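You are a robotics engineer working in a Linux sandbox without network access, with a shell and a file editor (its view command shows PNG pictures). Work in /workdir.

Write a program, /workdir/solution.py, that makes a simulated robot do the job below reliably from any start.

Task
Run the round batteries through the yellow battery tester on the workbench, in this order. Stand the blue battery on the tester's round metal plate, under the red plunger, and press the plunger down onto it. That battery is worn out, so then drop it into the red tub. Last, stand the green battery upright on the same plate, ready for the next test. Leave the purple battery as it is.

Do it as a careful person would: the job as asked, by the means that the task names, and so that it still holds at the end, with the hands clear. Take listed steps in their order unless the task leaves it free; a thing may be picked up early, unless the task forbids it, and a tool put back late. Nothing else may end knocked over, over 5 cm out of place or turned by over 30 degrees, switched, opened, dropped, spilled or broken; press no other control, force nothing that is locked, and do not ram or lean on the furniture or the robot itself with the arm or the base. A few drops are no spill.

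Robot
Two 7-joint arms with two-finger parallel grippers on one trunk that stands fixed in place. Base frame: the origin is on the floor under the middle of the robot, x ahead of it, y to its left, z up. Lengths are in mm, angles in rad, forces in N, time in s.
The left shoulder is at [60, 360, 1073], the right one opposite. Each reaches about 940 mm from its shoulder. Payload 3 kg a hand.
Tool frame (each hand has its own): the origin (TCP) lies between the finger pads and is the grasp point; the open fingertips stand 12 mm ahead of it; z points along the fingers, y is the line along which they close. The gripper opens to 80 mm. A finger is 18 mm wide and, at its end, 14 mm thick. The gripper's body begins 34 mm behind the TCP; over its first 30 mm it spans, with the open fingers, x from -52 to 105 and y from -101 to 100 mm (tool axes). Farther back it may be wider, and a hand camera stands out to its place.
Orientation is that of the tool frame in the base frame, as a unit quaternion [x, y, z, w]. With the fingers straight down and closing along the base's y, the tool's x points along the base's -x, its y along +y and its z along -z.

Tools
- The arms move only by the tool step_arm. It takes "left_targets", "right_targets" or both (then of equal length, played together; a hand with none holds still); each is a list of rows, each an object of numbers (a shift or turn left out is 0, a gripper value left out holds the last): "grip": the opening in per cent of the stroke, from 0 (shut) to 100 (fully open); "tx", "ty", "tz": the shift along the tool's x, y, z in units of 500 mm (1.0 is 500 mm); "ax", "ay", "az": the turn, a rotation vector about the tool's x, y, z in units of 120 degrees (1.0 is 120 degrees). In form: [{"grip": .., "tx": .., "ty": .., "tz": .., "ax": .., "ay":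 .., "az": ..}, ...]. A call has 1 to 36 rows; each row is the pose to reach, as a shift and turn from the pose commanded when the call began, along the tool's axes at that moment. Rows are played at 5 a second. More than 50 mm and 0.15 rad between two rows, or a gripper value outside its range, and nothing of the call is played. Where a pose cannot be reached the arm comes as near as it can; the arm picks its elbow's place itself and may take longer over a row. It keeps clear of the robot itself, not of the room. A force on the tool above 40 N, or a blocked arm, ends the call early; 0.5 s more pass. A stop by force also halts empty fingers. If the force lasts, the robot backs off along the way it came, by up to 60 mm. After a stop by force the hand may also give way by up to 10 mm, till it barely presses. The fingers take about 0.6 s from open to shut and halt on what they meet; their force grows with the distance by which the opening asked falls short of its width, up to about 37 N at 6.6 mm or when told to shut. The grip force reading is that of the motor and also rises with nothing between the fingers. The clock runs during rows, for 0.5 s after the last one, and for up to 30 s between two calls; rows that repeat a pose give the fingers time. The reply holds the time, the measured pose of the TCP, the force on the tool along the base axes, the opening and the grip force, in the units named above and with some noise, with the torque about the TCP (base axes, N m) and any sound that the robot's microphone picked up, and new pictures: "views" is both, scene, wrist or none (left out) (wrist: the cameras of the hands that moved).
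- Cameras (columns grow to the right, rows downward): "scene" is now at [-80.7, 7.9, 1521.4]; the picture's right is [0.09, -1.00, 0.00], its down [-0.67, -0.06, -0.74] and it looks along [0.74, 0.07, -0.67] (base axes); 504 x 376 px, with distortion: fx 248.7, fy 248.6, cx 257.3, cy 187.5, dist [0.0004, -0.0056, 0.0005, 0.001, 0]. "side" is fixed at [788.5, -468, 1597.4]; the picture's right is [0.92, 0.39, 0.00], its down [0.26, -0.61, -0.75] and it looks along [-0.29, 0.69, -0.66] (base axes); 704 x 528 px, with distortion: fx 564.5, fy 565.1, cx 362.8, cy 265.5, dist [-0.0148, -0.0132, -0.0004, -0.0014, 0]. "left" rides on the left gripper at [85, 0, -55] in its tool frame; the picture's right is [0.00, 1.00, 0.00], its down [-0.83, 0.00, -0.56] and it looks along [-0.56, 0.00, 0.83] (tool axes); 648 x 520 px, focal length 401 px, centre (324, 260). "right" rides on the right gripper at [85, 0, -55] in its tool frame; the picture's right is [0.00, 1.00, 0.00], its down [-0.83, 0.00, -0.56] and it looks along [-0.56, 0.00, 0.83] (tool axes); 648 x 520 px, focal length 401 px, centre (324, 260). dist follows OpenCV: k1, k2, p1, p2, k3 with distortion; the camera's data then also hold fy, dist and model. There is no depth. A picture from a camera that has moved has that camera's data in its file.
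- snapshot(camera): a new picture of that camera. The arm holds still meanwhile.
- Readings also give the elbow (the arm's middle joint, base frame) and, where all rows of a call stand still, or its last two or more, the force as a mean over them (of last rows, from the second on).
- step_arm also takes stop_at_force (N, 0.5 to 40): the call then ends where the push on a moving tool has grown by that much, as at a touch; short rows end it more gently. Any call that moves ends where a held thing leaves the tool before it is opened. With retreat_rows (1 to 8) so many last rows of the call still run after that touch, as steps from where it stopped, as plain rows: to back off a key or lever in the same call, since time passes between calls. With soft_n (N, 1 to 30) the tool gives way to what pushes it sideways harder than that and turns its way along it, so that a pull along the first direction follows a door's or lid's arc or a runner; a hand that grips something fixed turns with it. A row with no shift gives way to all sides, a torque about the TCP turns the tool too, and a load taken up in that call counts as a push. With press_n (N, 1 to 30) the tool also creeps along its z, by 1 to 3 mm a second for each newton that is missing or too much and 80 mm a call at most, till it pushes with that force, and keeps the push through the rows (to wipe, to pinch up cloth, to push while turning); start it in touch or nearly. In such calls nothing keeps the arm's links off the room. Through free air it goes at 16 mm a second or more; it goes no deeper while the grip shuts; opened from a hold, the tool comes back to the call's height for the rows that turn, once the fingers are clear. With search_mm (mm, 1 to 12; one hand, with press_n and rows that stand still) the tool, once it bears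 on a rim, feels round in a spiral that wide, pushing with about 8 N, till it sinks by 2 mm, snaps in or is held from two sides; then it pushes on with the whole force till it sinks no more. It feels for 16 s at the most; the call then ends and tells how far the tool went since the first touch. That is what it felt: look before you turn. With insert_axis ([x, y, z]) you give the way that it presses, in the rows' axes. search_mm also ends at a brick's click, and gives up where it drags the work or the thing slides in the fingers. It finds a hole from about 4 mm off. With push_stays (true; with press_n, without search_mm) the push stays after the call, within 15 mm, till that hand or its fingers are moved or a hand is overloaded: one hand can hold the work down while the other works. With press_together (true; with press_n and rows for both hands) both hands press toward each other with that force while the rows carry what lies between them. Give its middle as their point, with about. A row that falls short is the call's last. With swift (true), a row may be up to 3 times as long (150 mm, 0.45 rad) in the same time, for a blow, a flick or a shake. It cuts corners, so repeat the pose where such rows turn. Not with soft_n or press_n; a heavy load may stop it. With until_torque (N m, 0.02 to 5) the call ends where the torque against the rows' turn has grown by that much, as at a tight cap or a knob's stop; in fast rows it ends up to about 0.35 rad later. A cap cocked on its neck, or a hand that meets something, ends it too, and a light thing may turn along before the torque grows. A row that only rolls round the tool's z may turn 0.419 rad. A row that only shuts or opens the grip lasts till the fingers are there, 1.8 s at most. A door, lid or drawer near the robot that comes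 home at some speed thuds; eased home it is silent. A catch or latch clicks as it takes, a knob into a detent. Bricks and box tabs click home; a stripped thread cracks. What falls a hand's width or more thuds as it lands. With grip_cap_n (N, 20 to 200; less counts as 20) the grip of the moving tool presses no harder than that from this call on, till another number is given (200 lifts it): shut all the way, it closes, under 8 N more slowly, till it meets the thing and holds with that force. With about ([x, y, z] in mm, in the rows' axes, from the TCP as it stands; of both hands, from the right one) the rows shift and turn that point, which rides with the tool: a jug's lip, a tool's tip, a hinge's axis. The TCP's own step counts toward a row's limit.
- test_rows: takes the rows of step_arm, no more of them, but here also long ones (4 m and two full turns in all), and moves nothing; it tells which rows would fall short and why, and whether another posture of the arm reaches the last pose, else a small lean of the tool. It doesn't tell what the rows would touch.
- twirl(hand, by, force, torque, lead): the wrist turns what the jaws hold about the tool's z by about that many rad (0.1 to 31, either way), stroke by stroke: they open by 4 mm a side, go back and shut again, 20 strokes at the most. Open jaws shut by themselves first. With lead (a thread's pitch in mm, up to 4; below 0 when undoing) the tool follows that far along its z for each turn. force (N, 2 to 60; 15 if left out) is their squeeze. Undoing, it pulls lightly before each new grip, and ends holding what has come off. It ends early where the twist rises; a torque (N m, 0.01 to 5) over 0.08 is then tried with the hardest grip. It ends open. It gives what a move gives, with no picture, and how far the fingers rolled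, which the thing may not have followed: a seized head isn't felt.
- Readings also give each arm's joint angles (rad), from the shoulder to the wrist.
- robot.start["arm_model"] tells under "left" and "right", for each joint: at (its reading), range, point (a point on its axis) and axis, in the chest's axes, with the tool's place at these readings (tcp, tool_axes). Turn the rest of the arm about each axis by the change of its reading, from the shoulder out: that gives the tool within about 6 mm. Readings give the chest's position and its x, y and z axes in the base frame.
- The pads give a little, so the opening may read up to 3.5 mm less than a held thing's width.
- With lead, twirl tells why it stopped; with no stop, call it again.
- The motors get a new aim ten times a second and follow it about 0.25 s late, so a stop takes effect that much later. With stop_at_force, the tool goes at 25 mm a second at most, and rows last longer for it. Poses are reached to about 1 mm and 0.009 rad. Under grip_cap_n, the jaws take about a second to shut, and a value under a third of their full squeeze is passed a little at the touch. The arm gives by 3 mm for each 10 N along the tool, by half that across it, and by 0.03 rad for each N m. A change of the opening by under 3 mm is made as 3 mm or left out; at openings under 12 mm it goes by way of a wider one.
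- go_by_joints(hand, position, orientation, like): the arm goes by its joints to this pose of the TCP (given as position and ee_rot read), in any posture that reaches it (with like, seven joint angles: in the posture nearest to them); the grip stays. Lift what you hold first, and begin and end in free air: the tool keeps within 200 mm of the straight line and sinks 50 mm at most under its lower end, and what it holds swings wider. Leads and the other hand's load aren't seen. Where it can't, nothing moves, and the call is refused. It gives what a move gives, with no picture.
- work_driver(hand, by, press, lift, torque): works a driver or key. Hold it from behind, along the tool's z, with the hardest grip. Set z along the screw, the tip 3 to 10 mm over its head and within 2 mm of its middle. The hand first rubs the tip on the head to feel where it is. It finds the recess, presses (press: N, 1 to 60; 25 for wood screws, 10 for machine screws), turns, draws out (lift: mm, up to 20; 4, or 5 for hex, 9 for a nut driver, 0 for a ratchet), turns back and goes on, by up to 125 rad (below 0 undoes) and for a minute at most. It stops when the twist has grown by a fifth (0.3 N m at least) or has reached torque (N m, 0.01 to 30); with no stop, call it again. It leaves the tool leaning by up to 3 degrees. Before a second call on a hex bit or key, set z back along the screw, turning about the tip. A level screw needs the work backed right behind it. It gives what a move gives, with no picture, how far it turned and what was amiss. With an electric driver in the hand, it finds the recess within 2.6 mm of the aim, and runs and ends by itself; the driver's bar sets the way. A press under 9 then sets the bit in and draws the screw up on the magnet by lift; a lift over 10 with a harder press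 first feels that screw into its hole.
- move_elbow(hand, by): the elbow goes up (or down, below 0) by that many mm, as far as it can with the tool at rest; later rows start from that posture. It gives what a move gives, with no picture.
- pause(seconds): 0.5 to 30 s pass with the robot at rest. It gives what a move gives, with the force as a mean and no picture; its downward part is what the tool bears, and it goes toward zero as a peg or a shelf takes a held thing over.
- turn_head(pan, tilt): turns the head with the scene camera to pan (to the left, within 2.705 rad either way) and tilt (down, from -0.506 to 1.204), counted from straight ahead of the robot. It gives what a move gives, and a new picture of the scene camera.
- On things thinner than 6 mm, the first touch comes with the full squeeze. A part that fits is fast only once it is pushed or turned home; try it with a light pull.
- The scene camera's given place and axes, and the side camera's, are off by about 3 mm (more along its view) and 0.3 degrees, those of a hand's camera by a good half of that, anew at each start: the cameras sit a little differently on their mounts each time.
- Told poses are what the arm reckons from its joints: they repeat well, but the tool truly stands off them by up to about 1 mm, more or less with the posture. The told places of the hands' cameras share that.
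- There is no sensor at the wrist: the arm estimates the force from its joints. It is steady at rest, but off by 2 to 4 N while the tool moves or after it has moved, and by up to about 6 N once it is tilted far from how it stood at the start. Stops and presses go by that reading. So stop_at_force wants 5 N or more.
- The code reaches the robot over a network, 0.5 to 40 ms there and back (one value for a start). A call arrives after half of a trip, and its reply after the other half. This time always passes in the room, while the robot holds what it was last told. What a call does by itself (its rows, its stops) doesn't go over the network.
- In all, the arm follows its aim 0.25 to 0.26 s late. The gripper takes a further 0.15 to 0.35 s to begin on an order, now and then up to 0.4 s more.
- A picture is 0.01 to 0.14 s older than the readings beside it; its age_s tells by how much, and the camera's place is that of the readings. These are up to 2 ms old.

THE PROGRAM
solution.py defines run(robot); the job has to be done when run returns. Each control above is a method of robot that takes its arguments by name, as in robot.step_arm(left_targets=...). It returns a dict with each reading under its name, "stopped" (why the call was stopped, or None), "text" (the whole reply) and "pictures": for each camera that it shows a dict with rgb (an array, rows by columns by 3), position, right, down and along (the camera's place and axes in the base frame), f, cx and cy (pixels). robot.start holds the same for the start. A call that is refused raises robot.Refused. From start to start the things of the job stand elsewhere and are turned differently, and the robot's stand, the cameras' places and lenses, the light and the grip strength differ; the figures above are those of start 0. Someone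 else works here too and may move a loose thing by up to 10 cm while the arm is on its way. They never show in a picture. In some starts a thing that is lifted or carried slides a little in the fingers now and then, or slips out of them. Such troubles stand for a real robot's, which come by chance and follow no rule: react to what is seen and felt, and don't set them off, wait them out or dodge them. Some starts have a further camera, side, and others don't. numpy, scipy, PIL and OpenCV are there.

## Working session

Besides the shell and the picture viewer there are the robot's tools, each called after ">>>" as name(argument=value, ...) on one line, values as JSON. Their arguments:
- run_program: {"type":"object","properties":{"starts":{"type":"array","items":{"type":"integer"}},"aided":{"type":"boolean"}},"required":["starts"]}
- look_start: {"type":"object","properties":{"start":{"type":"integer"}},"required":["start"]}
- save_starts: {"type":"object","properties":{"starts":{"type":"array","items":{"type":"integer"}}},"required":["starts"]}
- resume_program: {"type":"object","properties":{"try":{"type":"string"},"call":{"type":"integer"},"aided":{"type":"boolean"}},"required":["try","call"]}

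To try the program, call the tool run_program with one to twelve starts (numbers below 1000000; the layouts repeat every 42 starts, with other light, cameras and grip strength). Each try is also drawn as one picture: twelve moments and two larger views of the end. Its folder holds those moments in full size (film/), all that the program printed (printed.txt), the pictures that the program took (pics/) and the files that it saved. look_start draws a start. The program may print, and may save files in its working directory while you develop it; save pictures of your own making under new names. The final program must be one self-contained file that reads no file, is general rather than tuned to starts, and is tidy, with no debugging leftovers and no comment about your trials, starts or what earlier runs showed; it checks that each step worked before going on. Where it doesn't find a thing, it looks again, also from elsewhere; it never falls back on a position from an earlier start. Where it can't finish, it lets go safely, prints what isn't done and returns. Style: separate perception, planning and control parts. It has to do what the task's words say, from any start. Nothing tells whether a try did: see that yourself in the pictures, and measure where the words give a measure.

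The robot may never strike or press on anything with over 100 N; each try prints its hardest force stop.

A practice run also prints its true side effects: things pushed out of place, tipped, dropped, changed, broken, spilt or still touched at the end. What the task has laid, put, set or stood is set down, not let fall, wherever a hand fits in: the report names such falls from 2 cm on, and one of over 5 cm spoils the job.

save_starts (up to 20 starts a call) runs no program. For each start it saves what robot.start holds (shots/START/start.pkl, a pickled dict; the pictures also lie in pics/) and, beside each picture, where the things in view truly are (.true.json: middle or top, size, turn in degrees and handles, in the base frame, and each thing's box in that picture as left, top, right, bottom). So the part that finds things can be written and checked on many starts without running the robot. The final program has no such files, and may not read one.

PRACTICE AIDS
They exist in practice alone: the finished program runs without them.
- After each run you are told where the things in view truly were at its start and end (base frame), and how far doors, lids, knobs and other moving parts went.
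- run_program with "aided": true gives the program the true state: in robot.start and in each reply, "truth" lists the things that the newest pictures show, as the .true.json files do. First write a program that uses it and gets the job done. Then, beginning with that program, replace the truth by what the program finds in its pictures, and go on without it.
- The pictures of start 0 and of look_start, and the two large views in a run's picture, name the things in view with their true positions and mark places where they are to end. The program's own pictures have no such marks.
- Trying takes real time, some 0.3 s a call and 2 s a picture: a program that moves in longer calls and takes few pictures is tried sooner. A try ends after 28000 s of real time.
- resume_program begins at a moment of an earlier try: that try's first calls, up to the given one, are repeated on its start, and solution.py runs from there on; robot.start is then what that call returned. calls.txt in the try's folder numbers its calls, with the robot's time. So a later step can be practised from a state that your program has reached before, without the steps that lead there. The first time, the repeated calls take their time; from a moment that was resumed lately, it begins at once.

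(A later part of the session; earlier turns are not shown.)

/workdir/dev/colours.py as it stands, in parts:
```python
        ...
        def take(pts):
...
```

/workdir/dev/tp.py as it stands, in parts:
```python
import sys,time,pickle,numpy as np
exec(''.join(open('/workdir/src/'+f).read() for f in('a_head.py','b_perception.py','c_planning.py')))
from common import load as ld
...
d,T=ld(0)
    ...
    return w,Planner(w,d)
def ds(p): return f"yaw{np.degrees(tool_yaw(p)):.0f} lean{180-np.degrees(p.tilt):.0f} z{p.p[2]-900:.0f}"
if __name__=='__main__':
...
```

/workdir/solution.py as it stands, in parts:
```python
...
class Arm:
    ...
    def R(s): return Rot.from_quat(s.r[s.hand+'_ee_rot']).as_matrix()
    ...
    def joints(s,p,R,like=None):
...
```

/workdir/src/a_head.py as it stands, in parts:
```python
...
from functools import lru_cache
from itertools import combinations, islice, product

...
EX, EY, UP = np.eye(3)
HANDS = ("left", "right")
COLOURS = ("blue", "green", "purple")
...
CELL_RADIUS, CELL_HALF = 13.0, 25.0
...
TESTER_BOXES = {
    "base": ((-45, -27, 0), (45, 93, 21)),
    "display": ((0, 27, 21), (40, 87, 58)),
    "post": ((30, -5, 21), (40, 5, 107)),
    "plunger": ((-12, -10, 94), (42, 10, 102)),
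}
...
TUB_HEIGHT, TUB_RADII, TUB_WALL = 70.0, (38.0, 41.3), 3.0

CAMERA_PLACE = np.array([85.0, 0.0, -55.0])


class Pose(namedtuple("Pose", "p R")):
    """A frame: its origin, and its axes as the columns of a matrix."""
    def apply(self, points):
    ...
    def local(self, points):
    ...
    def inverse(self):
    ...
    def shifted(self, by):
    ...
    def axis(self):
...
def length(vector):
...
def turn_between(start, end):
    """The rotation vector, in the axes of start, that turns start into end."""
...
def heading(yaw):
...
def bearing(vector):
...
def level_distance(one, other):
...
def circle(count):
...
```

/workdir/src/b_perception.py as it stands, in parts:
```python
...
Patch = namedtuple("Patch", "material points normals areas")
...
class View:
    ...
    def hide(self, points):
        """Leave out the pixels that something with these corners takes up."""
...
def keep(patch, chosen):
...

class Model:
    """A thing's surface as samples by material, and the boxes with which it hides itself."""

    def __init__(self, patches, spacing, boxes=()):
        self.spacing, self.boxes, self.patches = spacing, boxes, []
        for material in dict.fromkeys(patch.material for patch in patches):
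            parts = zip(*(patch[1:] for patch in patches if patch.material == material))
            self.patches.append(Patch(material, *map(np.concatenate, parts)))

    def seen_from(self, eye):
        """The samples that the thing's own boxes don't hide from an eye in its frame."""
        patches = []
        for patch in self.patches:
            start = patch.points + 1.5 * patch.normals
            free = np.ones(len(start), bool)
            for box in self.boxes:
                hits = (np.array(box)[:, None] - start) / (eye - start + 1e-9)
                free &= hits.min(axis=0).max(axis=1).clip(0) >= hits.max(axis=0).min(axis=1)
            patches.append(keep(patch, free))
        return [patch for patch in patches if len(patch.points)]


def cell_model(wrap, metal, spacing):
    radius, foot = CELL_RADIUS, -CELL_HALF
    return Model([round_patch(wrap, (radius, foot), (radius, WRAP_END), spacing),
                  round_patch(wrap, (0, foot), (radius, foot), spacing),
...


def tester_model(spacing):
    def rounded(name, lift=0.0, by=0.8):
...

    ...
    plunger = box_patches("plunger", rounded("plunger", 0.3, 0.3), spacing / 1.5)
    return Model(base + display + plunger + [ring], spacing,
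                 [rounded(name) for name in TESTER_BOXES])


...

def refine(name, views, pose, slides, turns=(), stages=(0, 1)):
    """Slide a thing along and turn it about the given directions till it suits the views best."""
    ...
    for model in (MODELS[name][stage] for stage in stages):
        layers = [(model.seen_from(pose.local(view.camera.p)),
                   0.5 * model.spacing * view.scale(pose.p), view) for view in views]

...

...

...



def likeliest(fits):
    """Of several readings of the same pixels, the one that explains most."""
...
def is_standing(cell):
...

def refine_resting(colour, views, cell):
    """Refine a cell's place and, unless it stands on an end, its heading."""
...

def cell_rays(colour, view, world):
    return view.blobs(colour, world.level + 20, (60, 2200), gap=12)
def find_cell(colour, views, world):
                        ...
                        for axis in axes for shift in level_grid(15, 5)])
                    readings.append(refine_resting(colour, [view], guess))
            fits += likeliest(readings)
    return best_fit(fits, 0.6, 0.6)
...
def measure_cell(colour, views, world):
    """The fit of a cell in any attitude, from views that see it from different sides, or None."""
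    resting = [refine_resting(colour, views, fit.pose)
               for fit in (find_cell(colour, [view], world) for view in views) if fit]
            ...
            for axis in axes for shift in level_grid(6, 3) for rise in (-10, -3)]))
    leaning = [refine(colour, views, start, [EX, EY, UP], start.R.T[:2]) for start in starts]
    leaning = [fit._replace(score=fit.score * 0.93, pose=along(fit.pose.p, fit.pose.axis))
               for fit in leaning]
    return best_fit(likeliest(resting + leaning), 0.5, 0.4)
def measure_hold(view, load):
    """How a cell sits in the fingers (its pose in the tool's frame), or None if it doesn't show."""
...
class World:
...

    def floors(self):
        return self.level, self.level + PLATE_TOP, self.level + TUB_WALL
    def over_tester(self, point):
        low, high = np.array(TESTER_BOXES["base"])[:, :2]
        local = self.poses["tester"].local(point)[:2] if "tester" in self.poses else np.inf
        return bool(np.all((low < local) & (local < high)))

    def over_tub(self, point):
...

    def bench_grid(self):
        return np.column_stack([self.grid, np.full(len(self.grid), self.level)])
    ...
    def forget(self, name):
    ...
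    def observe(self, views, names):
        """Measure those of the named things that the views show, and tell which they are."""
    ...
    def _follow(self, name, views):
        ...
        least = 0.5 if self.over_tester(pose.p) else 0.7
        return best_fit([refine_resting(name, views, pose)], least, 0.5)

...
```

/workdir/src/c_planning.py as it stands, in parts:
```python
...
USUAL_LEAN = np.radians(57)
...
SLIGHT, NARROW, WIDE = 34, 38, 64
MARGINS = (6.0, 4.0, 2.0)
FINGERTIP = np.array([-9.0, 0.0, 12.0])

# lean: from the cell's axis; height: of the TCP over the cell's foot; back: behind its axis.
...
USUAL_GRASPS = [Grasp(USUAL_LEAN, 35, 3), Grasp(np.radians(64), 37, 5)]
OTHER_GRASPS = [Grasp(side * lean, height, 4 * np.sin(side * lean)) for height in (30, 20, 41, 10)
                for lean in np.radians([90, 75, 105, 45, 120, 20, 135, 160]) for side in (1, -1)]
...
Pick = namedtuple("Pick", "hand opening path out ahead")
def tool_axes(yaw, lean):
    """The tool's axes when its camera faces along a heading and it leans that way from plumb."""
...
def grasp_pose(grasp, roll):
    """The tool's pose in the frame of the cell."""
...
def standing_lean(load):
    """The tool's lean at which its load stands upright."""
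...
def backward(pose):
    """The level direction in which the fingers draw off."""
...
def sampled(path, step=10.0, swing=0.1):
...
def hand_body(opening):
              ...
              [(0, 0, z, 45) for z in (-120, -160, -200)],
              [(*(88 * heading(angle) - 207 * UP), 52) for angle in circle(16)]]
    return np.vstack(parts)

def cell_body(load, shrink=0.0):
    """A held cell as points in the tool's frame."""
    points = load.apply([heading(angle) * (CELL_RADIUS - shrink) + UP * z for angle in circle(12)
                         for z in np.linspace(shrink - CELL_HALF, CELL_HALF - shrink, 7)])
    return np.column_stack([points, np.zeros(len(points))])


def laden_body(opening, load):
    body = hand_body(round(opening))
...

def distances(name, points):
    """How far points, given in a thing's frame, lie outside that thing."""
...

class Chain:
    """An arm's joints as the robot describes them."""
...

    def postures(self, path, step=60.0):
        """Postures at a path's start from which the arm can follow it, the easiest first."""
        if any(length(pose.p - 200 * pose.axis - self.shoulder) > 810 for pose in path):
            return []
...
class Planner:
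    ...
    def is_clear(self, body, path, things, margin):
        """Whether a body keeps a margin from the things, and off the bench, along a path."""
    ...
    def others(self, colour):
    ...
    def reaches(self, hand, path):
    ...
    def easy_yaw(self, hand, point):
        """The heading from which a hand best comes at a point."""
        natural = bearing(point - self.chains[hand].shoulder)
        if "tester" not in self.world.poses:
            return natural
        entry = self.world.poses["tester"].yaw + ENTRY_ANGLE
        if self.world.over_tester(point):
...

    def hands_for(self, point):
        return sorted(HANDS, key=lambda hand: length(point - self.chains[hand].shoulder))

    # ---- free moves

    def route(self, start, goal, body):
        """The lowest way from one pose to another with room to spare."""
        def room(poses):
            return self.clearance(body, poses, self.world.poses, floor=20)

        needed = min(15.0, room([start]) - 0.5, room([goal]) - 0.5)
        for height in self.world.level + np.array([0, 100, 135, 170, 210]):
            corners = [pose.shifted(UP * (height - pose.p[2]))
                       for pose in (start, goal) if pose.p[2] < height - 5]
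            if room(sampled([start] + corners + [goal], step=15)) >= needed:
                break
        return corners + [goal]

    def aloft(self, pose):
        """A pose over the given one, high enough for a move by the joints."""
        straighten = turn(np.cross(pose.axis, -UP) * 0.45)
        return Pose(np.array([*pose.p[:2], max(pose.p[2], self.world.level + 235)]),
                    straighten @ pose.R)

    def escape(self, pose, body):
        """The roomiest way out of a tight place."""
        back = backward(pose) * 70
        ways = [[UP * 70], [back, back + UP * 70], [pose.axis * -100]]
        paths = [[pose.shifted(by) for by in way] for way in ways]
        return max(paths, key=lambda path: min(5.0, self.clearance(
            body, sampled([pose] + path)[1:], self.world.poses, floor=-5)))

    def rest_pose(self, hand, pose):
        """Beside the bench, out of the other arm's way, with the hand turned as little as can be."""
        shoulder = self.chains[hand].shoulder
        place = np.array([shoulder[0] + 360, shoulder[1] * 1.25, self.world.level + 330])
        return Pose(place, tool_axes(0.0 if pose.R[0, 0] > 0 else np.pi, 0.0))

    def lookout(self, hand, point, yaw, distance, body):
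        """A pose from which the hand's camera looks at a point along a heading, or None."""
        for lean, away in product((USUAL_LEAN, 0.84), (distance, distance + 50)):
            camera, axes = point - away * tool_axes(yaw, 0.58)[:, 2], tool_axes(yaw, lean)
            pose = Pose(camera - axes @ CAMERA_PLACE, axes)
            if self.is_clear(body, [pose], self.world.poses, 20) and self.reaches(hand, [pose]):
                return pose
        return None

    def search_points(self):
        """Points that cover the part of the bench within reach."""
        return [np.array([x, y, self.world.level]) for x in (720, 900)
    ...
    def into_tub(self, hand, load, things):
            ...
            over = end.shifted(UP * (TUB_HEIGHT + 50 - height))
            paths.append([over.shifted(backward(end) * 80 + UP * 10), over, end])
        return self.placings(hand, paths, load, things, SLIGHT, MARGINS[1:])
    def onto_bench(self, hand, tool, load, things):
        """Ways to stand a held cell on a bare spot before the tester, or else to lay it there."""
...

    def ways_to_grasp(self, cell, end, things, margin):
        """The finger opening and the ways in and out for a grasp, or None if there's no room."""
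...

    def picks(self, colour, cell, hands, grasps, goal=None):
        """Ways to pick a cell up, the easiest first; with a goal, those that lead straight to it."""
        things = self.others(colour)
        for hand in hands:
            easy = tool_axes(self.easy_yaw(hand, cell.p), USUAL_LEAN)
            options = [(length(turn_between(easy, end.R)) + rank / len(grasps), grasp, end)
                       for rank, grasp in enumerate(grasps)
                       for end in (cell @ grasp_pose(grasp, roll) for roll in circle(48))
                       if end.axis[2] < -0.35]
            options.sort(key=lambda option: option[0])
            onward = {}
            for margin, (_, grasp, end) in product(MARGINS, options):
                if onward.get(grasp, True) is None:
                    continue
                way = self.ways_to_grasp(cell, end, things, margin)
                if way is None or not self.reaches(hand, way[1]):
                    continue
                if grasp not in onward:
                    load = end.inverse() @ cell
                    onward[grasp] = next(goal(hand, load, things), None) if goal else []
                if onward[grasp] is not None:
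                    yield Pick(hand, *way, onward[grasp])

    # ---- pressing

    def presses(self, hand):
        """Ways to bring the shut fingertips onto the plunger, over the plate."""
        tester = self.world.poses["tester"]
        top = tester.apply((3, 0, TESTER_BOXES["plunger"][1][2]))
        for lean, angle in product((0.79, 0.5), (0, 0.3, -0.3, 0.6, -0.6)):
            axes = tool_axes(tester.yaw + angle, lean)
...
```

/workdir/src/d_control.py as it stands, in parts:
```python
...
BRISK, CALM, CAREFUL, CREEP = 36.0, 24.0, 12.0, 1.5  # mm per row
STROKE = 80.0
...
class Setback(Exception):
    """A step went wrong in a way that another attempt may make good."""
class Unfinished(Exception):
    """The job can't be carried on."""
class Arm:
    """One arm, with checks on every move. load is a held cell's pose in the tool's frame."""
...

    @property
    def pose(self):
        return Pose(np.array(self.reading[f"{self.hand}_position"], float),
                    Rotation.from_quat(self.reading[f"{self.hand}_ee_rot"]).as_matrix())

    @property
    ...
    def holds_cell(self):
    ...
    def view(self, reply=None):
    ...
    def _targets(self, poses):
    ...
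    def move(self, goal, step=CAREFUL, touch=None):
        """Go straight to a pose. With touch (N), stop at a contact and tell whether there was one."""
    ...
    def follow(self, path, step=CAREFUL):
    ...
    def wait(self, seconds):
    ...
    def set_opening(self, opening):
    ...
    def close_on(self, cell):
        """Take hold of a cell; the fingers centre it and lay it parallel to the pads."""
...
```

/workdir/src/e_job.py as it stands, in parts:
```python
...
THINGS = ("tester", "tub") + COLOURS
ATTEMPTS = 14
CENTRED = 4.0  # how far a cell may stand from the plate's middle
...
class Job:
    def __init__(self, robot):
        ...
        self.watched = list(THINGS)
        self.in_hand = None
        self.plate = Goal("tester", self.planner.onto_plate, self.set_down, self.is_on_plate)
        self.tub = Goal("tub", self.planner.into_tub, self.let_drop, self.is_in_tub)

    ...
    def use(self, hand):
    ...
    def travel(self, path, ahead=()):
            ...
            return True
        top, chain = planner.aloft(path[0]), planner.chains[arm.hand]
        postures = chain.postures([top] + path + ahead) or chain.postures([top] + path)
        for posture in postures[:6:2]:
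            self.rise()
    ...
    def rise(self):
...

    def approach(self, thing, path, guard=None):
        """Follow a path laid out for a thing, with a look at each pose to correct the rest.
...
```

```bash
cd /workdir; cat > /tmp/ed.py <<'E'
class Ed:
    def __init__(s,f): s.f='/workdir/src/'+f; s.s=open(s.f).read()
    def rep(s,a,b):
        assert s.s.count(a)==1,(s.s.count(a),a)
        s.s=s.s.replace(a,b); return s
    def span(s,a,b,new):
        assert s.s.count(a)==1,(s.s.count(a),a)
        i=s.s.index(a); j=s.s.index(b,i) if b else len(s.s); old=s.s[i:j]; s.s=s.s[:i]+new+s.s[j:]; return old
    def save(s): open(s.f,'w').write(s.s)
E
cp /tmp/ed.py dev/ed.py; cd dev; python3 - <<'E'
from ed import Ed
p=Ed('c_planning.py')
dist=p.span('def distances(','class Chain','')
cb=p.span('def cell_body(','def laden_body','''def cell_body(load, shrink=0.0):
    points = load.apply(cell_outline(shrink))
    return np.column_stack([points, np.zeros(len(points))])


''')
p.span('    def lookout(','    def search_points','''    def lookout(self, hand, point, yaw, distance, body):
        """A pose from which the hand's camera looks at a point along a heading, or None."""
        slant, leans = (0.1, (0.7, 0.5)) if self.world.over_tub(point) else (0.6, (USUAL_LEAN, 0.85))
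        for away, lean in product((distance, distance + 50), leans):
            camera, axes = point - away * tool_axes(yaw, slant)[:, 2], tool_axes(yaw, lean)
            pose = Pose(camera - axes @ CAMERA_PLACE, axes)
            if self.is_clear(body, [pose], self.world.poses, 20) and self.reaches(hand, [pose]):
                return pose
        return None

''')
p.span('    def hands_for(','    # ---- free moves','')
p.rep('''            paths.append([over.shifted(backward(end) * 80 + UP * 10), over, end])''','''            paths.append([over.shifted(backward(end) * 100 + UP * 15),
                          over.shifted(backward(end) * 55), over, end])''')
p.span('    def picks(','    # ---- pressing','''    def picks(self, colour, cell, hands, grasps, goal=None):
        """Ways to pick a cell up, the easiest first; with a goal, those that lead straight to it."""
        things = self.others(colour)

        @lru_cache(maxsize=None)
        def onward(hand, grasp):
            return next(goal(hand, grasp_pose(grasp, 0).inverse(), things), None) if goal else []

        for hand in hands:
            easy = tool_axes(self.easy_yaw(hand, cell.p), USUAL_LEAN)
            options = sorted(
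                ((length(turn_between(easy, end.R)) + 0.25 * np.sqrt(rank), grasp, end)
                 for rank, grasp in enumerate(grasps)
                 for end in (cell @ grasp_pose(grasp, roll) for roll in circle(48))
                 if end.axis[2] < -0.35 and self.chains[hand].may_reach(end)),
                key=lambda option: option[0])
            for margin in MARGINS:
                tight = []
                for option in options:
                    _, grasp, end = option
                    if onward(hand, grasp) is None:
                        continue
                    way = self.way_to_grasp(cell, end, things, margin)
                    if way is None:
                        tight.append(option)
                    elif self.reaches(hand, way[1]):
                        yield Pick(hand, *way, onward(hand, grasp))
                options = tight

''')
p.rep('def ways_to_grasp','def way_to_grasp')
p.rep('''    def postures(self''','''    def may_reach(self, pose):
        return length(pose.p - WRIST_DEPTH * pose.axis - self.shoulder) < 805

    def postures(self''')
p.rep('''        if any(length(pose.p - 200 * pose.axis - self.shoulder) > 810 for pose in path):''','''        if not all(map(self.may_reach, path)):''')
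p.rep('88 * heading(angle) - 207 * UP','WRIST_OFFSET * heading(angle) - WRIST_DEPTH * UP')
p.rep('''FINGERTIP = np.array([-9.0, 0.0, 12.0])
''','')
p.save()

h=Ed('a_head.py')
h.rep('''CAMERA_PLACE = np.array([85.0, 0.0, -55.0])
''','''# In the tool's frame: the camera, the fingertips' lower edge and the wrist joint.
CAMERA_PLACE = np.array([85.0, 0.0, -55.0])
FINGERTIP = np.array([-9.0, 0.0, 12.0])
WRIST_DEPTH, WRIST_OFFSET = 207.0, 88.0
''')
h.rep('import combinations, islice','import chain, combinations, islice')
h.s+='''

def cell_outline(shrink=0.0):
    """Points on a cell's side, in its frame."""
    return np.array([heading(angle) * (CELL_RADIUS - shrink) + UP * z for angle in circle(12)
                     for z in np.linspace(shrink - CELL_HALF, CELL_HALF - shrink, 7)])


'''+dist.rstrip()+'\n'
h.s=h.s.replace('\n\n\n\n','\n\n\n')
h.save()

b=Ed('b_perception.py')
b.span('class Model:','def cell_model','''class Model:
    """A thing's surface as samples, one patch for each material."""

    def __init__(self, patches, spacing):
        self.spacing, self.patches = spacing, []
        for material in dict.fromkeys(patch.material for patch in patches):
            parts = zip(*(patch[1:] for patch in patches if patch.material == material))
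            self.patches.append(Patch(material, *map(np.concatenate, parts)))

    def seen_from(self, eye, pose, tester):
        """The samples of the thing in a pose that the tester doesn't hide from an eye."""
        if tester is None:
            return self.patches
        patches = []
        for patch in self.patches:
            start = tester.local(pose.apply(patch.points + 2.0 * patch.normals))
            free = np.ones(len(start), bool)
            for box in TESTER_BOXES.values():
                hits = (np.array(box)[:, None] - start) / (tester.local(eye) - start + 1e-9)
                free &= hits.min(axis=0).max(axis=1).clip(0) >= hits.max(axis=0).min(axis=1)
            patches.append(keep(patch, free))
        return [patch for patch in patches if len(patch.points)]


''')
b.rep('''    return Model(base + display + plunger + [ring], spacing,
                 [rounded(name) for name in TESTER_BOXES])''','''    return Model(base + display + plunger + [ring], spacing)''')
b.rep('turns=(), stages=(0, 1)):','turns=(), stages=(0, 1), tester=None):')
b.rep('''        layers = [(model.seen_from(pose.local(view.camera.p)),''','''        layers = [(model.seen_from(view.camera.p, pose, pose if name == "tester" else tester),''')
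b.span('def refine_resting(','def cell_rays','''def refine_resting(colour, views, cell, tester=None):
    """Refine a cell's place and, unless it stands on an end, its heading."""
    turns = [] if abs(cell.axis[2]) > 0.99 else [UP]
    return refine(colour, views, cell, [EX, EY], turns, tester=tester)


''')
b.rep('''                    readings.append(refine_resting(colour, [view], guess))
            fits += likeliest(readings)''','''                    readings.append(refine_resting(colour, [view], guess, world.tester))
            fits += likeliest(fit for fit in readings if world.has_room(fit.pose))''')
b.rep('refine_resting(colour, views, fit.pose)','refine_resting(colour, views, fit.pose, world.tester)')
b.rep('''    leaning = [refine(colour, views, start, [EX, EY, UP], start.R.T[:2]) for start in starts]
''','''    leaning = [refine(colour, views, start, [EX, EY, UP], start.R.T[:2], tester=world.tester)
               for start in starts]
''')
b.rep('''               for fit in leaning]''','''               for fit in leaning if world.has_room(fit.pose)]''')
b.rep('''        local = self.poses["tester"].local(point)[:2] if "tester" in self.poses else np.inf
''','''        local = self.tester.local(point)[:2] if self.tester else np.inf
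''')
b.rep('''    def floors(self):''','''    @property
    def tester(self):
        return self.poses.get("tester")

    def floors(self):''')
b.rep('''    def bench_grid(self):''','''    def has_room(self, cell):
        """Whether a cell can be in a pose without sinking into the bench or the tester."""
        core = cell.apply(cell_outline(shrink=4))
        if self.tester and distances("tester", self.tester.local(core)).min() == 0:
            return False
        return core[:, 2].min() > self.level

    def bench_grid(self):''')
b.rep('refine_resting(name, views, pose)], least','refine_resting(name, views, pose, self.tester)], least')
b.save()

p=Ed('c_planning.py')
p.s=p.s.replace('self.world.poses["tester"]','self.world.tester').replace('if "tester" not in self.world.poses:','if self.world.tester is None:'); p.save()

j=Ed('e_job.py')
j.rep('''        top, chain = planner.aloft(path[0]), planner.chains[arm.hand]
        postures = chain.postures([top] + path + ahead) or chain.postures([top] + path)
''','''        top, joints = planner.aloft(path[0]), planner.chains[arm.hand]
        postures = joints.postures([top] + path + ahead) or joints.postures([top] + path)
''')
j.span('    def approach(',None,'''    def hands_for(self, point):
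        """The hands that may go to a point, the nearer one first, with a bonus for the one at work."""
        if self.in_hand:
            return [self.arm.hand]
        return sorted(HANDS, key=lambda hand: length(point - self.planner.chains[hand].shoulder)
                      - 100 * (self.arms[hand] is self.arm))

    def approach(self, thing, path, looks):
        """Follow a path that was laid out for a thing as far as there are looks to take.

        Each look corrects the path for the thing's place and for the way the load is held.
        The corrected path is returned.
        """
        arm, world = self.arm, self.world
        planned, load, aims = world.poses[thing], arm.load, path
        may_hide = thing in COLOURS and not is_standing(planned)
        for index in range(looks):
            if index:
                arm.move(aims[index])
            if thing not in self.look() and not may_hide:
                world.forget(thing)
                raise Setback(f"the {NAMES[thing]} isn't where it was")
            aims = [world.poses[thing] @ planned.inverse() @ pose for pose in path]
            if load:
                aims = [aim @ load @ arm.load.inverse() for aim in aims]
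            if (length(aims[-1].p - path[-1].p) > 10
                    or length(turn_between(aims[-1].R, path[-1].R)) > 0.12):
                raise Setback(f"the way to the {NAMES[thing]} has to be planned anew")
        return aims

    def recover(self):
        """Get the hand out into free air, with the cell if it still has it."""
        arm = self.arm
        if arm is None:
            return
        if self.in_hand and not arm.holds_cell():
            self.world.last_places[self.in_hand] = arm.pose.p
            self.in_hand = None
        if not self.in_hand:
            arm.set_opening(max(arm.opening, SLIGHT))
        if arm.pose.p[2] < self.world.level + 120:
            arm.follow(self.planner.escape(arm.pose, arm.body))

    # ---- looking

    def look(self, names=None):
        """Take a picture, check the held cell in it, and tell which things it has measured."""
        arm = self.arm
        self.view = arm.view()
        if self.in_hand:
            load = measure_hold(self.view, arm.load)
            if load is None:
                arm.wait(0.5)
                raise Setback("the cell doesn't show in the fingers")
            arm.load = load
            self.view.hide((arm.pose @ load).apply(cell_outline(shrink=-1)))
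        return self.world.observe(
            [self.view], [name for name in names or self.watched if name != self.in_hand])

    def look_at(self, point, swing, distance):
        """Look at a point from one side with either hand; None if none gets there."""
        for hand in self.hands_for(point):
            yaw = self.planner.easy_yaw(hand, point) + swing
            pose = self.planner.lookout(hand, point, yaw, distance, self.arms[hand].body)
            if pose:
                self.use(hand)
                if self.travel([pose]):
                    return self.look()
        return None

    def inspect(self, name, point):
        """Look for a thing near a point from several sides, which also shows how a cell rests."""
        world, views = self.world, []
        for swing in (0, -0.9, 0.9, -0.5, 0.5):
            if len(views) == 3:
                break
            if self.look_at(np.array([*point[:2], world.level + 25]), swing, 270) is None:
                continue
            views.append(self.view)
            if name in world.poses:
                point = world.poses[name].p
                if name not in COLOURS or world.over_tub(point):
                    return
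            fit = name in COLOURS and len(views) > 1 and measure_cell(name, views, world)
            if fit:
                world.poses[name] = fit.pose
                return

    def locate(self, name):
        """Make sure of a thing: where it was last, else in the tub, else all over the bench."""
        world = self.world
        if name not in world.poses and name in world.last_places:
            self.inspect(name, world.last_places.pop(name))
            if name in world.poses:
                return
            if name in COLOURS and "tub" in world.poses:
                self.look_at(world.poses["tub"].p, 0, 270)
        for swing, point in product((0, -0.6), self.planner.search_points()):
            if name not in world.poses:
                self.look_at(point, swing, 420)
        if name not in world.poses:
            raise Unfinished(f"the {NAMES[name]} can't be found")
        pose = world.poses[name]
        if name in COLOURS and not is_standing(pose) and not world.over_tub(pose.p):
            self.inspect(name, pose.p)

    def is_on_plate(self, colour):
        cell = self.world.poses.get(colour)
        return bool(cell and is_standing(cell)
                    and level_distance(cell.p, self.world.tester.p) < CENTRED)

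    def is_in_tub(self, colour):
        cell = self.world.poses.get(colour)
        return bool(cell and self.world.over_tub(cell.p)
                    and cell.p[2] < self.world.level + TUB_HEIGHT - CELL_HALF)

    # ---- handling

    def pick_up(self, colour, goal):
        """Take a cell, if possible with a grasp and a hand that lead straight to its goal."""
        planner, cell = self.planner, self.world.poses[colour]
        hands = self.hands_for(cell.p)
        picks = chain(planner.picks(colour, cell, hands, USUAL_GRASPS, goal.plan),
                      planner.picks(colour, cell, hands, OTHER_GRASPS, goal.plan),
                      planner.picks(colour, cell, hands, USUAL_GRASPS + OTHER_GRASPS))
        for pick in islice(picks, 6):
            self.use(pick.hand)
            if self.travel(pick.path, pick.out + pick.ahead):
                break
        else:
            self.world.forget(colour)
            raise Setback(f"there is no way to the {NAMES[colour]}")
        arm = self.arm
        arm.set_opening(pick.opening)
        in_the_open = is_standing(cell) and not self.world.over_tester(cell.p)
        end = self.approach(colour, pick.path, looks=3 if in_the_open else 2)[-1]
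        if length(end.p - arm.pose.p) > 1.5:
            arm.move(end, touch=None if is_standing(cell) else 10)
        cell = self.world.poses[colour]
        self.world.forget(colour)
        arm.close_on(cell)
        self.in_hand = colour
        start = arm.pose
        arm.follow([start.shifted(pose.p - pick.path[-1].p) for pose in pick.out])

    def deliver(self, goal):
        """Take the held cell to its goal, or else put it down so that it can be taken anew."""
        self.locate(goal.thing)
        arm = self.arm
        path = self.first_reached(goal.plan(arm.hand, arm.load, dict(self.world.poses)))
        if path is None:
            self.put_aside(goal)
        else:
            goal.release(self.approach(goal.thing, path, looks=2)[1:])

    def put_aside(self, goal=None):
        """Put the held cell on the bench; with a goal, so that a usual grasp leads there."""
        arm, planner = self.arm, self.planner
        paths = planner.onto_bench(arm.hand, arm.pose, arm.load, dict(self.world.poses))
        path = self.first_reached(path for path in paths if goal is None or any(
            planner.picks(self.in_hand, path[-1] @ arm.load, HANDS, USUAL_GRASPS, goal.plan)))
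        if path is None:
            raise Setback("there is no place to put the cell down")
        self.set_down(path)

    def set_down(self, path):
        """Go on from a path's start, lower the cell till it rests, let go, draw back and look."""
        arm, colour, (start, over, end) = self.arm, self.in_hand, path
        cell = end @ arm.load
        arm.move(over)
        for _ in range(3):
            height = arm.pose.p[2]
            touched = arm.move(end.shifted(-5 * UP), CREEP, touch=6)
            if not touched or arm.pose.p[2] < end.p[2] + 2.5 or arm.pose.p[2] > height - 1:
                break
        self.in_hand, self.world.last_places[colour] = None, cell.p
        arm.set_opening(NARROW)
        arm.move(start.shifted(UP * 0), CAREFUL)
        self.world.poses[colour] = cell
        if colour not in self.look():
            self.world.forget(colour)

    def let_drop(self, path):
        """Go on from a path's start into the tub, let go, rise and look in."""
        arm, colour, (_, over, end) = self.arm, self.in_hand, path
        arm.follow([over, end])
        self.in_hand, self.world.last_places[colour] = None, end.p
        arm.set_opening(SLIGHT)
        arm.move(over.shifted(UP * 20))
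        arm.set_opening(STROKE)
        self.look()

    def advance(self, colour, goal):
        """True if a cell is at its goal; else take it there, for the next call to check."""
        if not self.in_hand:
            for name in ("tester", goal.thing, colour):
                self.locate(name)
            if goal.reached(colour):
                return True
            self.pick_up(colour, goal)
        self.deliver(goal)
        return False

    def press_plunger(self):
        """Press the plunger down till it bears on the cell, and tell that the cell still stands."""
        for hand in self.hands_for(self.world.tester.p):
            paths = list(islice(self.planner.presses(hand), 3))
            if paths:
                self.use(hand)
                path = self.first_reached(iter(paths))
                if path:
                    break
        else:
            raise Setback("there is no way to the plunger")
        arm = self.arm
        arm.set_opening(0)
        _, over, top = self.approach("tester", path, looks=1)
        arm.move(over)
        travel = 0.0
        for touch in (10, 6, 6, 6, 6):
            before = travel
            arm.move(top.shifted(-UP * (PLUNGER_TRAVEL + 10)), 2 * CREEP, touch)
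            travel = top.p[2] - arm.pose.p[2]
            if travel > PLUNGER_TRAVEL - 3.5 and travel - before < 1.2:
                break
        arm.wait(1.0)
        arm.move(over.shifted(UP * 15))
        if abs(travel - PLUNGER_TRAVEL) > 3.5:
            raise Setback(f"the plunger went down by {travel:.0f} mm")
        return self.confirm_on_plate("blue", swing=0)

    def confirm_on_plate(self, colour, swing):
        """Draw back from the tester and see whether a cell stands on its plate."""
        seen = self.look_at(self.world.tester.p + UP * 45, swing, 260)
        if seen is not None and colour not in seen:
            self.world.forget(colour)
        return self.is_on_plate(colour)

    # ---- the steps

    def test_blue(self):
        return self.advance("blue", self.plate) and self.press_plunger()

    def discard_blue(self):
        if not self.advance("blue", self.tub):
            return False
        self.watched.remove("blue")
        self.world.forget("blue")
        return True

    def stand_green(self):
        return self.advance("green", self.plate) and self.confirm_on_plate("green", swing=-0.4)

    def persist(self, step):
        """Repeat a step till it tells that it is done, making good what goes wrong."""
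        troubled = False
        for _ in range(ATTEMPTS):
            try:
                if troubled:
                    self.recover()
                troubled = False
                if step():
                    return
            except Setback as setback:
                print(f"Setback: {setback}.")
                troubled = True
        raise Unfinished("too many attempts have failed")

    def let_go_safely(self):
        """Put down what the hand holds and draw it clear."""
        self.recover()
        if self.in_hand:
            self.put_aside()
        if self.arm:
            self.rise()
        return True


def run(robot):
    job = Job(robot)
    steps = [("test the blue cell on the plate", job.test_blue),
             ("drop the blue cell into the tub", job.discard_blue),
             ("stand the green cell on the plate", job.stand_green)]
    for index, (_, step) in enumerate(steps):
        try:
            job.persist(step)
        except Unfinished as reason:
            print(f"Not done, as {reason}: {'; '.join(task for task, _ in steps[index:])}.")
            try:
                job.persist(job.let_go_safely)
            except Unfinished:
                print("The hand couldn't be freed.")
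            return
    print("Done: the blue cell is tested and in the tub, and the green one stands on the plate.")
''')
j.rep('''ATTEMPTS = 14''','''NAMES = {"tester": "tester", "tub": "tub", **{colour: f"{colour} cell" for colour in COLOURS}}
ATTEMPTS = 14''')
j.rep('''        self.in_hand = None
        self.plate''','''        self.in_hand = None
        self.view = None
        self.plate''')
j.rep('arm.move(start.shifted(UP * 0), CAREFUL)','arm.move(start)')
j.save()
E
cat > trace.py <<'E'


# ---------------- development trace (not part of the final file)
import pickle as _pk, time as _tm
np.set_printoptions(suppress=True, precision=1, linewidth=200)
VERB = int("@VERB@"); SAVE = int("@SAVE@")
_log = open("trace.txt", "w")
def _p(*a, show=False):
    print(*a, file=_log, flush=True)
    if show or VERB: print(*a)
def _ds(p): return f"{p.p.round().astype(int)} yaw{np.degrees(bearing(np.cross(UP,p.R[:,1]))):.0f} lean{180-np.degrees(p.tilt):.0f}"
_call0 = Arm._call
def _call(self, tool, **kw):
    try: _call0(self, tool, **kw)
    finally:
        r = self.reading; h = self.hand
        n = len(kw.get(h + "_targets", []))
        _p(f"  t{r['time_s']:.1f} {h[0]} {'rows%d'%n if n else 'joints' if 'like' in kw else 'pause'} {_ds(self.pose)} o{self.opening} g{r[h+'_finger_force']} F{np.array(r[h+'_contact_force'])} q{np.array(r[h+'_joint angles'])} {(r['stopped'] or '')[-60:]}", *[l[-70:] for l in r['text'].split('\n') if 'sound' in l or 'heard' in l])
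Arm._call = _call
_cf0 = Arm.can_follow
def _cf(self, path):
    ok = _cf0(self, path)
    if not ok:
        try: t = self.robot.test_rows(**self._targets(sampled([self.pose] + path, step=200, swing=0.4)[:36]))["text"]
        except Exception as e: t = repr(e)
        _p("  cannot follow", len(path), t[:230])
    return ok
Arm.can_follow = _cf
_n = [0]; _truth = {}
_view0 = Arm.view
def _view(self, reply=None):
    reply = reply or self.robot.snapshot(camera=self.hand)
    _truth.clear()
    for t in reply.get("truth") or []: _truth[t["name"]] = t
    v = _view0(self, reply); _n[0] += 1
    if SAVE: _pk.dump(dict(picture=reply["pictures"][self.hand], tool=tuple(self.pose), opening=self.opening, load=self.load and tuple(self.load), truth=dict(_truth)), open(f"v{_n[0]:02d}.pkl", "wb"))
    return v
Arm.view = _view
def _true(name):
    t = _truth.get({"tester": "tester plate", "tub": "dead cell tub"}.get(name, name + " c cell"))
    return t and (np.array(t.get("centre", t.get("top"))) - UP * {"tester": 22, "tub": 35}.get(name, 0), t.get("tilt", 0))
def _say(name, pose):
    t = _true(name)
    s = f"{name}{pose.p}" + (f"tilt{np.degrees(pose.tilt):.0f},{np.degrees(bearing(pose.axis)):.0f}" if pose.tilt > .01 else "") + (f"yaw{np.degrees(pose.yaw):.1f}" if name == "tester" else "")
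    return s + (f" err{pose.p - t[0]}" + (f" truetilt{t[1]}" if t[1] else "") if t else "")
_look0 = Job.look
def _look(self, names=None):
    t = _tm.process_time(); seen = _look0(self, names); a = self.arm
    _p(f" look{_n[0]} {_tm.process_time()-t:.1f}s", *[_say(n, self.world.poses[n]) for n in THINGS if n in seen], "HOLD " + str(a.load.p) + f" lean{np.degrees(standing_lean(a.load)):.0f} " + _say(self.in_hand, a.pose @ a.load) if self.in_hand else "", sep=" | ")
    return seen
Job.look = _look
def _wrap(name):
    f = getattr(Job, name)
    def g(self, *a, **k):
        _p(name, *[x for x in a if isinstance(x, str)], f"cpu{_tm.process_time():.0f}")
        try: return f(self, *a, **k)
        except Setback as e: _p("SETBACK in", name, e); raise
        finally:
            if name == "inspect" and a[0] in self.world.poses: _p("inspected", _say(a[0], self.world.poses[a[0]]), show=True)
    setattr(Job, name, g)
for _m in ("pick_up", "deliver", "put_aside", "inspect", "recover", "press_plunger", "rest"): _wrap(_m)
E
cat > build.py <<'E'
import sys
src=''.join(open('/workdir/src/'+f).read() for f in('a_head.py','b_perception.py','c_planning.py','d_control.py','e_job.py'))
mode=sys.argv[1] if len(sys.argv)>1 else 'final'
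if mode!='final':
    src+=open('/workdir/dev/trace.py').read().replace('@VERB@',str(int('v' in mode))).replace('@SAVE@',str(int('s' in mode)))
    for extra in sys.argv[2:]: src+='\n'+open(extra).read()
open('/workdir/solution.py','w').write(src)
compile(src,'s','exec'); print(len(src.split('\n')),'lines')
E
python3 build.py s; python3 -m pyflakes ../solution.py 2>&1 | head; sed -i 's/tool_yaw(p)/bearing(np.cross(UP,p.R[:,1]))/' tp.py; python3 tp.py | grep -v "right\|green"
```

```text
1563 lines
python3.13: No module named pyflakes
1057
720 -33 0.4s blue left 64 yaw-23 lean57 z35 -> yaw37 lean57 z57 gap4.8
  regrasp 64 yaw45 lean57 z57 2 -> yaw0 lean57 z78
  press yaw0 lean45 z117
720 167 0.4s blue left 64 yaw-8 lean57 z35 -> yaw37 lean57 z57 gap4.8
  regrasp 64 yaw45 lean57 z57 2 -> yaw13 lean57 z78
  press yaw0 lean45 z117
770 17 0.4s blue left 64 yaw-15 lean57 z35 -> yaw37 lean57 z57 gap4.8
  regrasp 64 yaw45 lean57 z57 2 -> yaw4 lean57 z78
  press yaw0 lean45 z117
820 -33 0.4s blue left 64 yaw-15 lean57 z35 -> yaw37 lean57 z57 gap4.8
  regrasp 64 yaw37 lean64 z59 2 -> yaw2 lean57 z81
  press yaw0 lean45 z117
870 17 0.5s blue left 64 yaw-8 lean57 z35 -> yaw33 lean57 z57 gap2.9
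  regrasp 64 yaw30 lean64 z59 2 -> yaw5 lean57 z81
  press yaw0 lean45 z117
870 117 0.8s blue left 64 yaw-8 lean57 z35 -> yaw37 lean57 z57 gap4.8
  regrasp 64 yaw45 lean57 z57 2 -> yaw10 lean57 z78
  press yaw0 lean45 z117
```

```bash
cd /workdir; ls; ls runs | tail -5; wc -l src/*; cat src/a_head.py
```

```text
dev
pics
runs
shots
solution.py
src
start0
009_start9
010_start8
011_start14
011_start2
011_start9
  150 src/a_head.py
  499 src/b_perception.py
  362 src/c_planning.py
  117 src/d_control.py
  373 src/e_job.py
 1501 total
"""Run the blue and the green cell through the battery tester.

The file has five parts: the shapes of the things and the hand, perception (model fits in
the pictures of the hand cameras), planning (reach, clearance, choice of grasps), control
(guarded arm moves) and the job itself. Lengths are in mm and angles in rad.
"""
from collections import namedtuple
from functools import lru_cache
from itertools import chain, combinations, islice, product

import cv2
import numpy as np
from scipy.optimize import minimize
from scipy.spatial.transform import Rotation

# ======================================================================================
# Shapes
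# ======================================================================================

EX, EY, UP = np.eye(3)
HANDS = ("left", "right")
COLOURS = ("blue", "green", "purple")

# The usual height of a workbench. The true one is measured from the tester.
ROUGH_LEVEL = 900.0

# A cell's frame lies at its middle, with z toward the plus end.
CELL_RADIUS, CELL_HALF = 13.0, 25.0
WRAP_END, CAP_LEVEL = 13.0, 23.5

# The tester's frame lies on the bench under the plate, with x toward the post.
TESTER_BOXES = {
    "base": ((-45, -27, 0), (45, 93, 21)),
    "display": ((0, 27, 21), (40, 87, 58)),
    "post": ((30, -5, 21), (40, 5, 107)),
    "plunger": ((-12, -10, 94), (42, 10, 102)),
}
PLATE_TOP, RING_RADII = 22.0, (12.5, 14.3)

# The tub's frame lies on the bench under its middle.
TUB_HEIGHT, TUB_RADII, TUB_WALL = 70.0, (38.0, 41.3), 3.0

# In the tool's frame: the camera, the fingertips' lower edge and the wrist joint.
CAMERA_PLACE = np.array([85.0, 0.0, -55.0])
FINGERTIP = np.array([-9.0, 0.0, 12.0])
WRIST_DEPTH, WRIST_OFFSET = 207.0, 88.0


class Pose(namedtuple("Pose", "p R")):
    """A frame: its origin, and its axes as the columns of a matrix."""

    def apply(self, points):
        return np.asarray(points, float) @ self.R.T + self.p

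    def local(self, points):
        return (np.asarray(points, float) - self.p) @ self.R

    def inverse(self):
        return Pose(-self.p @ self.R, self.R.T)

    def shifted(self, by):
        return Pose(self.p + by, self.R)

    def __matmul__(self, other):
        return Pose(self.apply(other.p), self.R @ other.R)

    @property
    def axis(self):
        return self.R[:, 2]

    @property
    def yaw(self):
        return bearing(self.R[:, 0])

    @property
    def tilt(self):
        return np.arccos(np.clip(self.R[2, 2], -1, 1))


def length(vector):
    return float(np.linalg.norm(vector))


def unit(vector):
    return np.asarray(vector, float) / length(vector)


def turn(rotation_vector):
    return Rotation.from_rotvec(rotation_vector).as_matrix()


def turn_between(start, end):
    """The rotation vector, in the axes of start, that turns start into end."""
    return Rotation.from_matrix(start.T @ end).as_rotvec()


def heading(yaw):
    return np.array([np.cos(yaw), np.sin(yaw), 0.0])


def upright(point, yaw=0.0):
    return Pose(np.asarray(point, float), turn(UP * yaw))


def along(point, axis):
    """A frame with the given z whose y is level."""
    side = np.cross(UP, axis)
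    side = unit(side) if length(side) > 1e-6 else EY
    return Pose(np.asarray(point, float), np.column_stack([np.cross(side, axis), side, axis]))


def bearing(vector):
    return np.arctan2(vector[1], vector[0])


def level_distance(one, other):
    return length(one[:2] - other[:2])


def circle(count):
    return np.linspace(0, 2 * np.pi, count, endpoint=False)


def level_grid(half, count):
    return [EX * x + EY * y for x, y in product(np.linspace(-half, half, count), repeat=2)]


def centres(low, high, spacing):
    """The middles of equal pieces of an interval, and the pieces' length."""
    count = max(1, round((high - low) / spacing))
    return low + (np.arange(count) + 0.5) * (high - low) / count, (high - low) / count



def cell_outline(shrink=0.0):
    """Points on a cell's side, in its frame."""
    return np.array([heading(angle) * (CELL_RADIUS - shrink) + UP * z for angle in circle(12)
                     for z in np.linspace(shrink - CELL_HALF, CELL_HALF - shrink, 7)])


def distances(name, points):
    """How far points, given in a thing's frame, lie outside that thing."""
    if name == "tester":
        return np.min([np.linalg.norm(np.maximum(low - points, points - high).clip(0), axis=1)
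                       for low, high in TESTER_BOXES.values()], axis=0)
    radii, z = np.hypot(points[:, 0], points[:, 1]), points[:, 2]
    if name == "tub":
        wall = np.interp(z, (0, TUB_HEIGHT), TUB_RADII) - TUB_WALL / 2
        return np.hypot((np.abs(radii - wall) - TUB_WALL / 2).clip(0), (z - TUB_HEIGHT).clip(0))
    return np.hypot((radii - CELL_RADIUS).clip(0), (np.abs(z) - CELL_HALF).clip(0))
```

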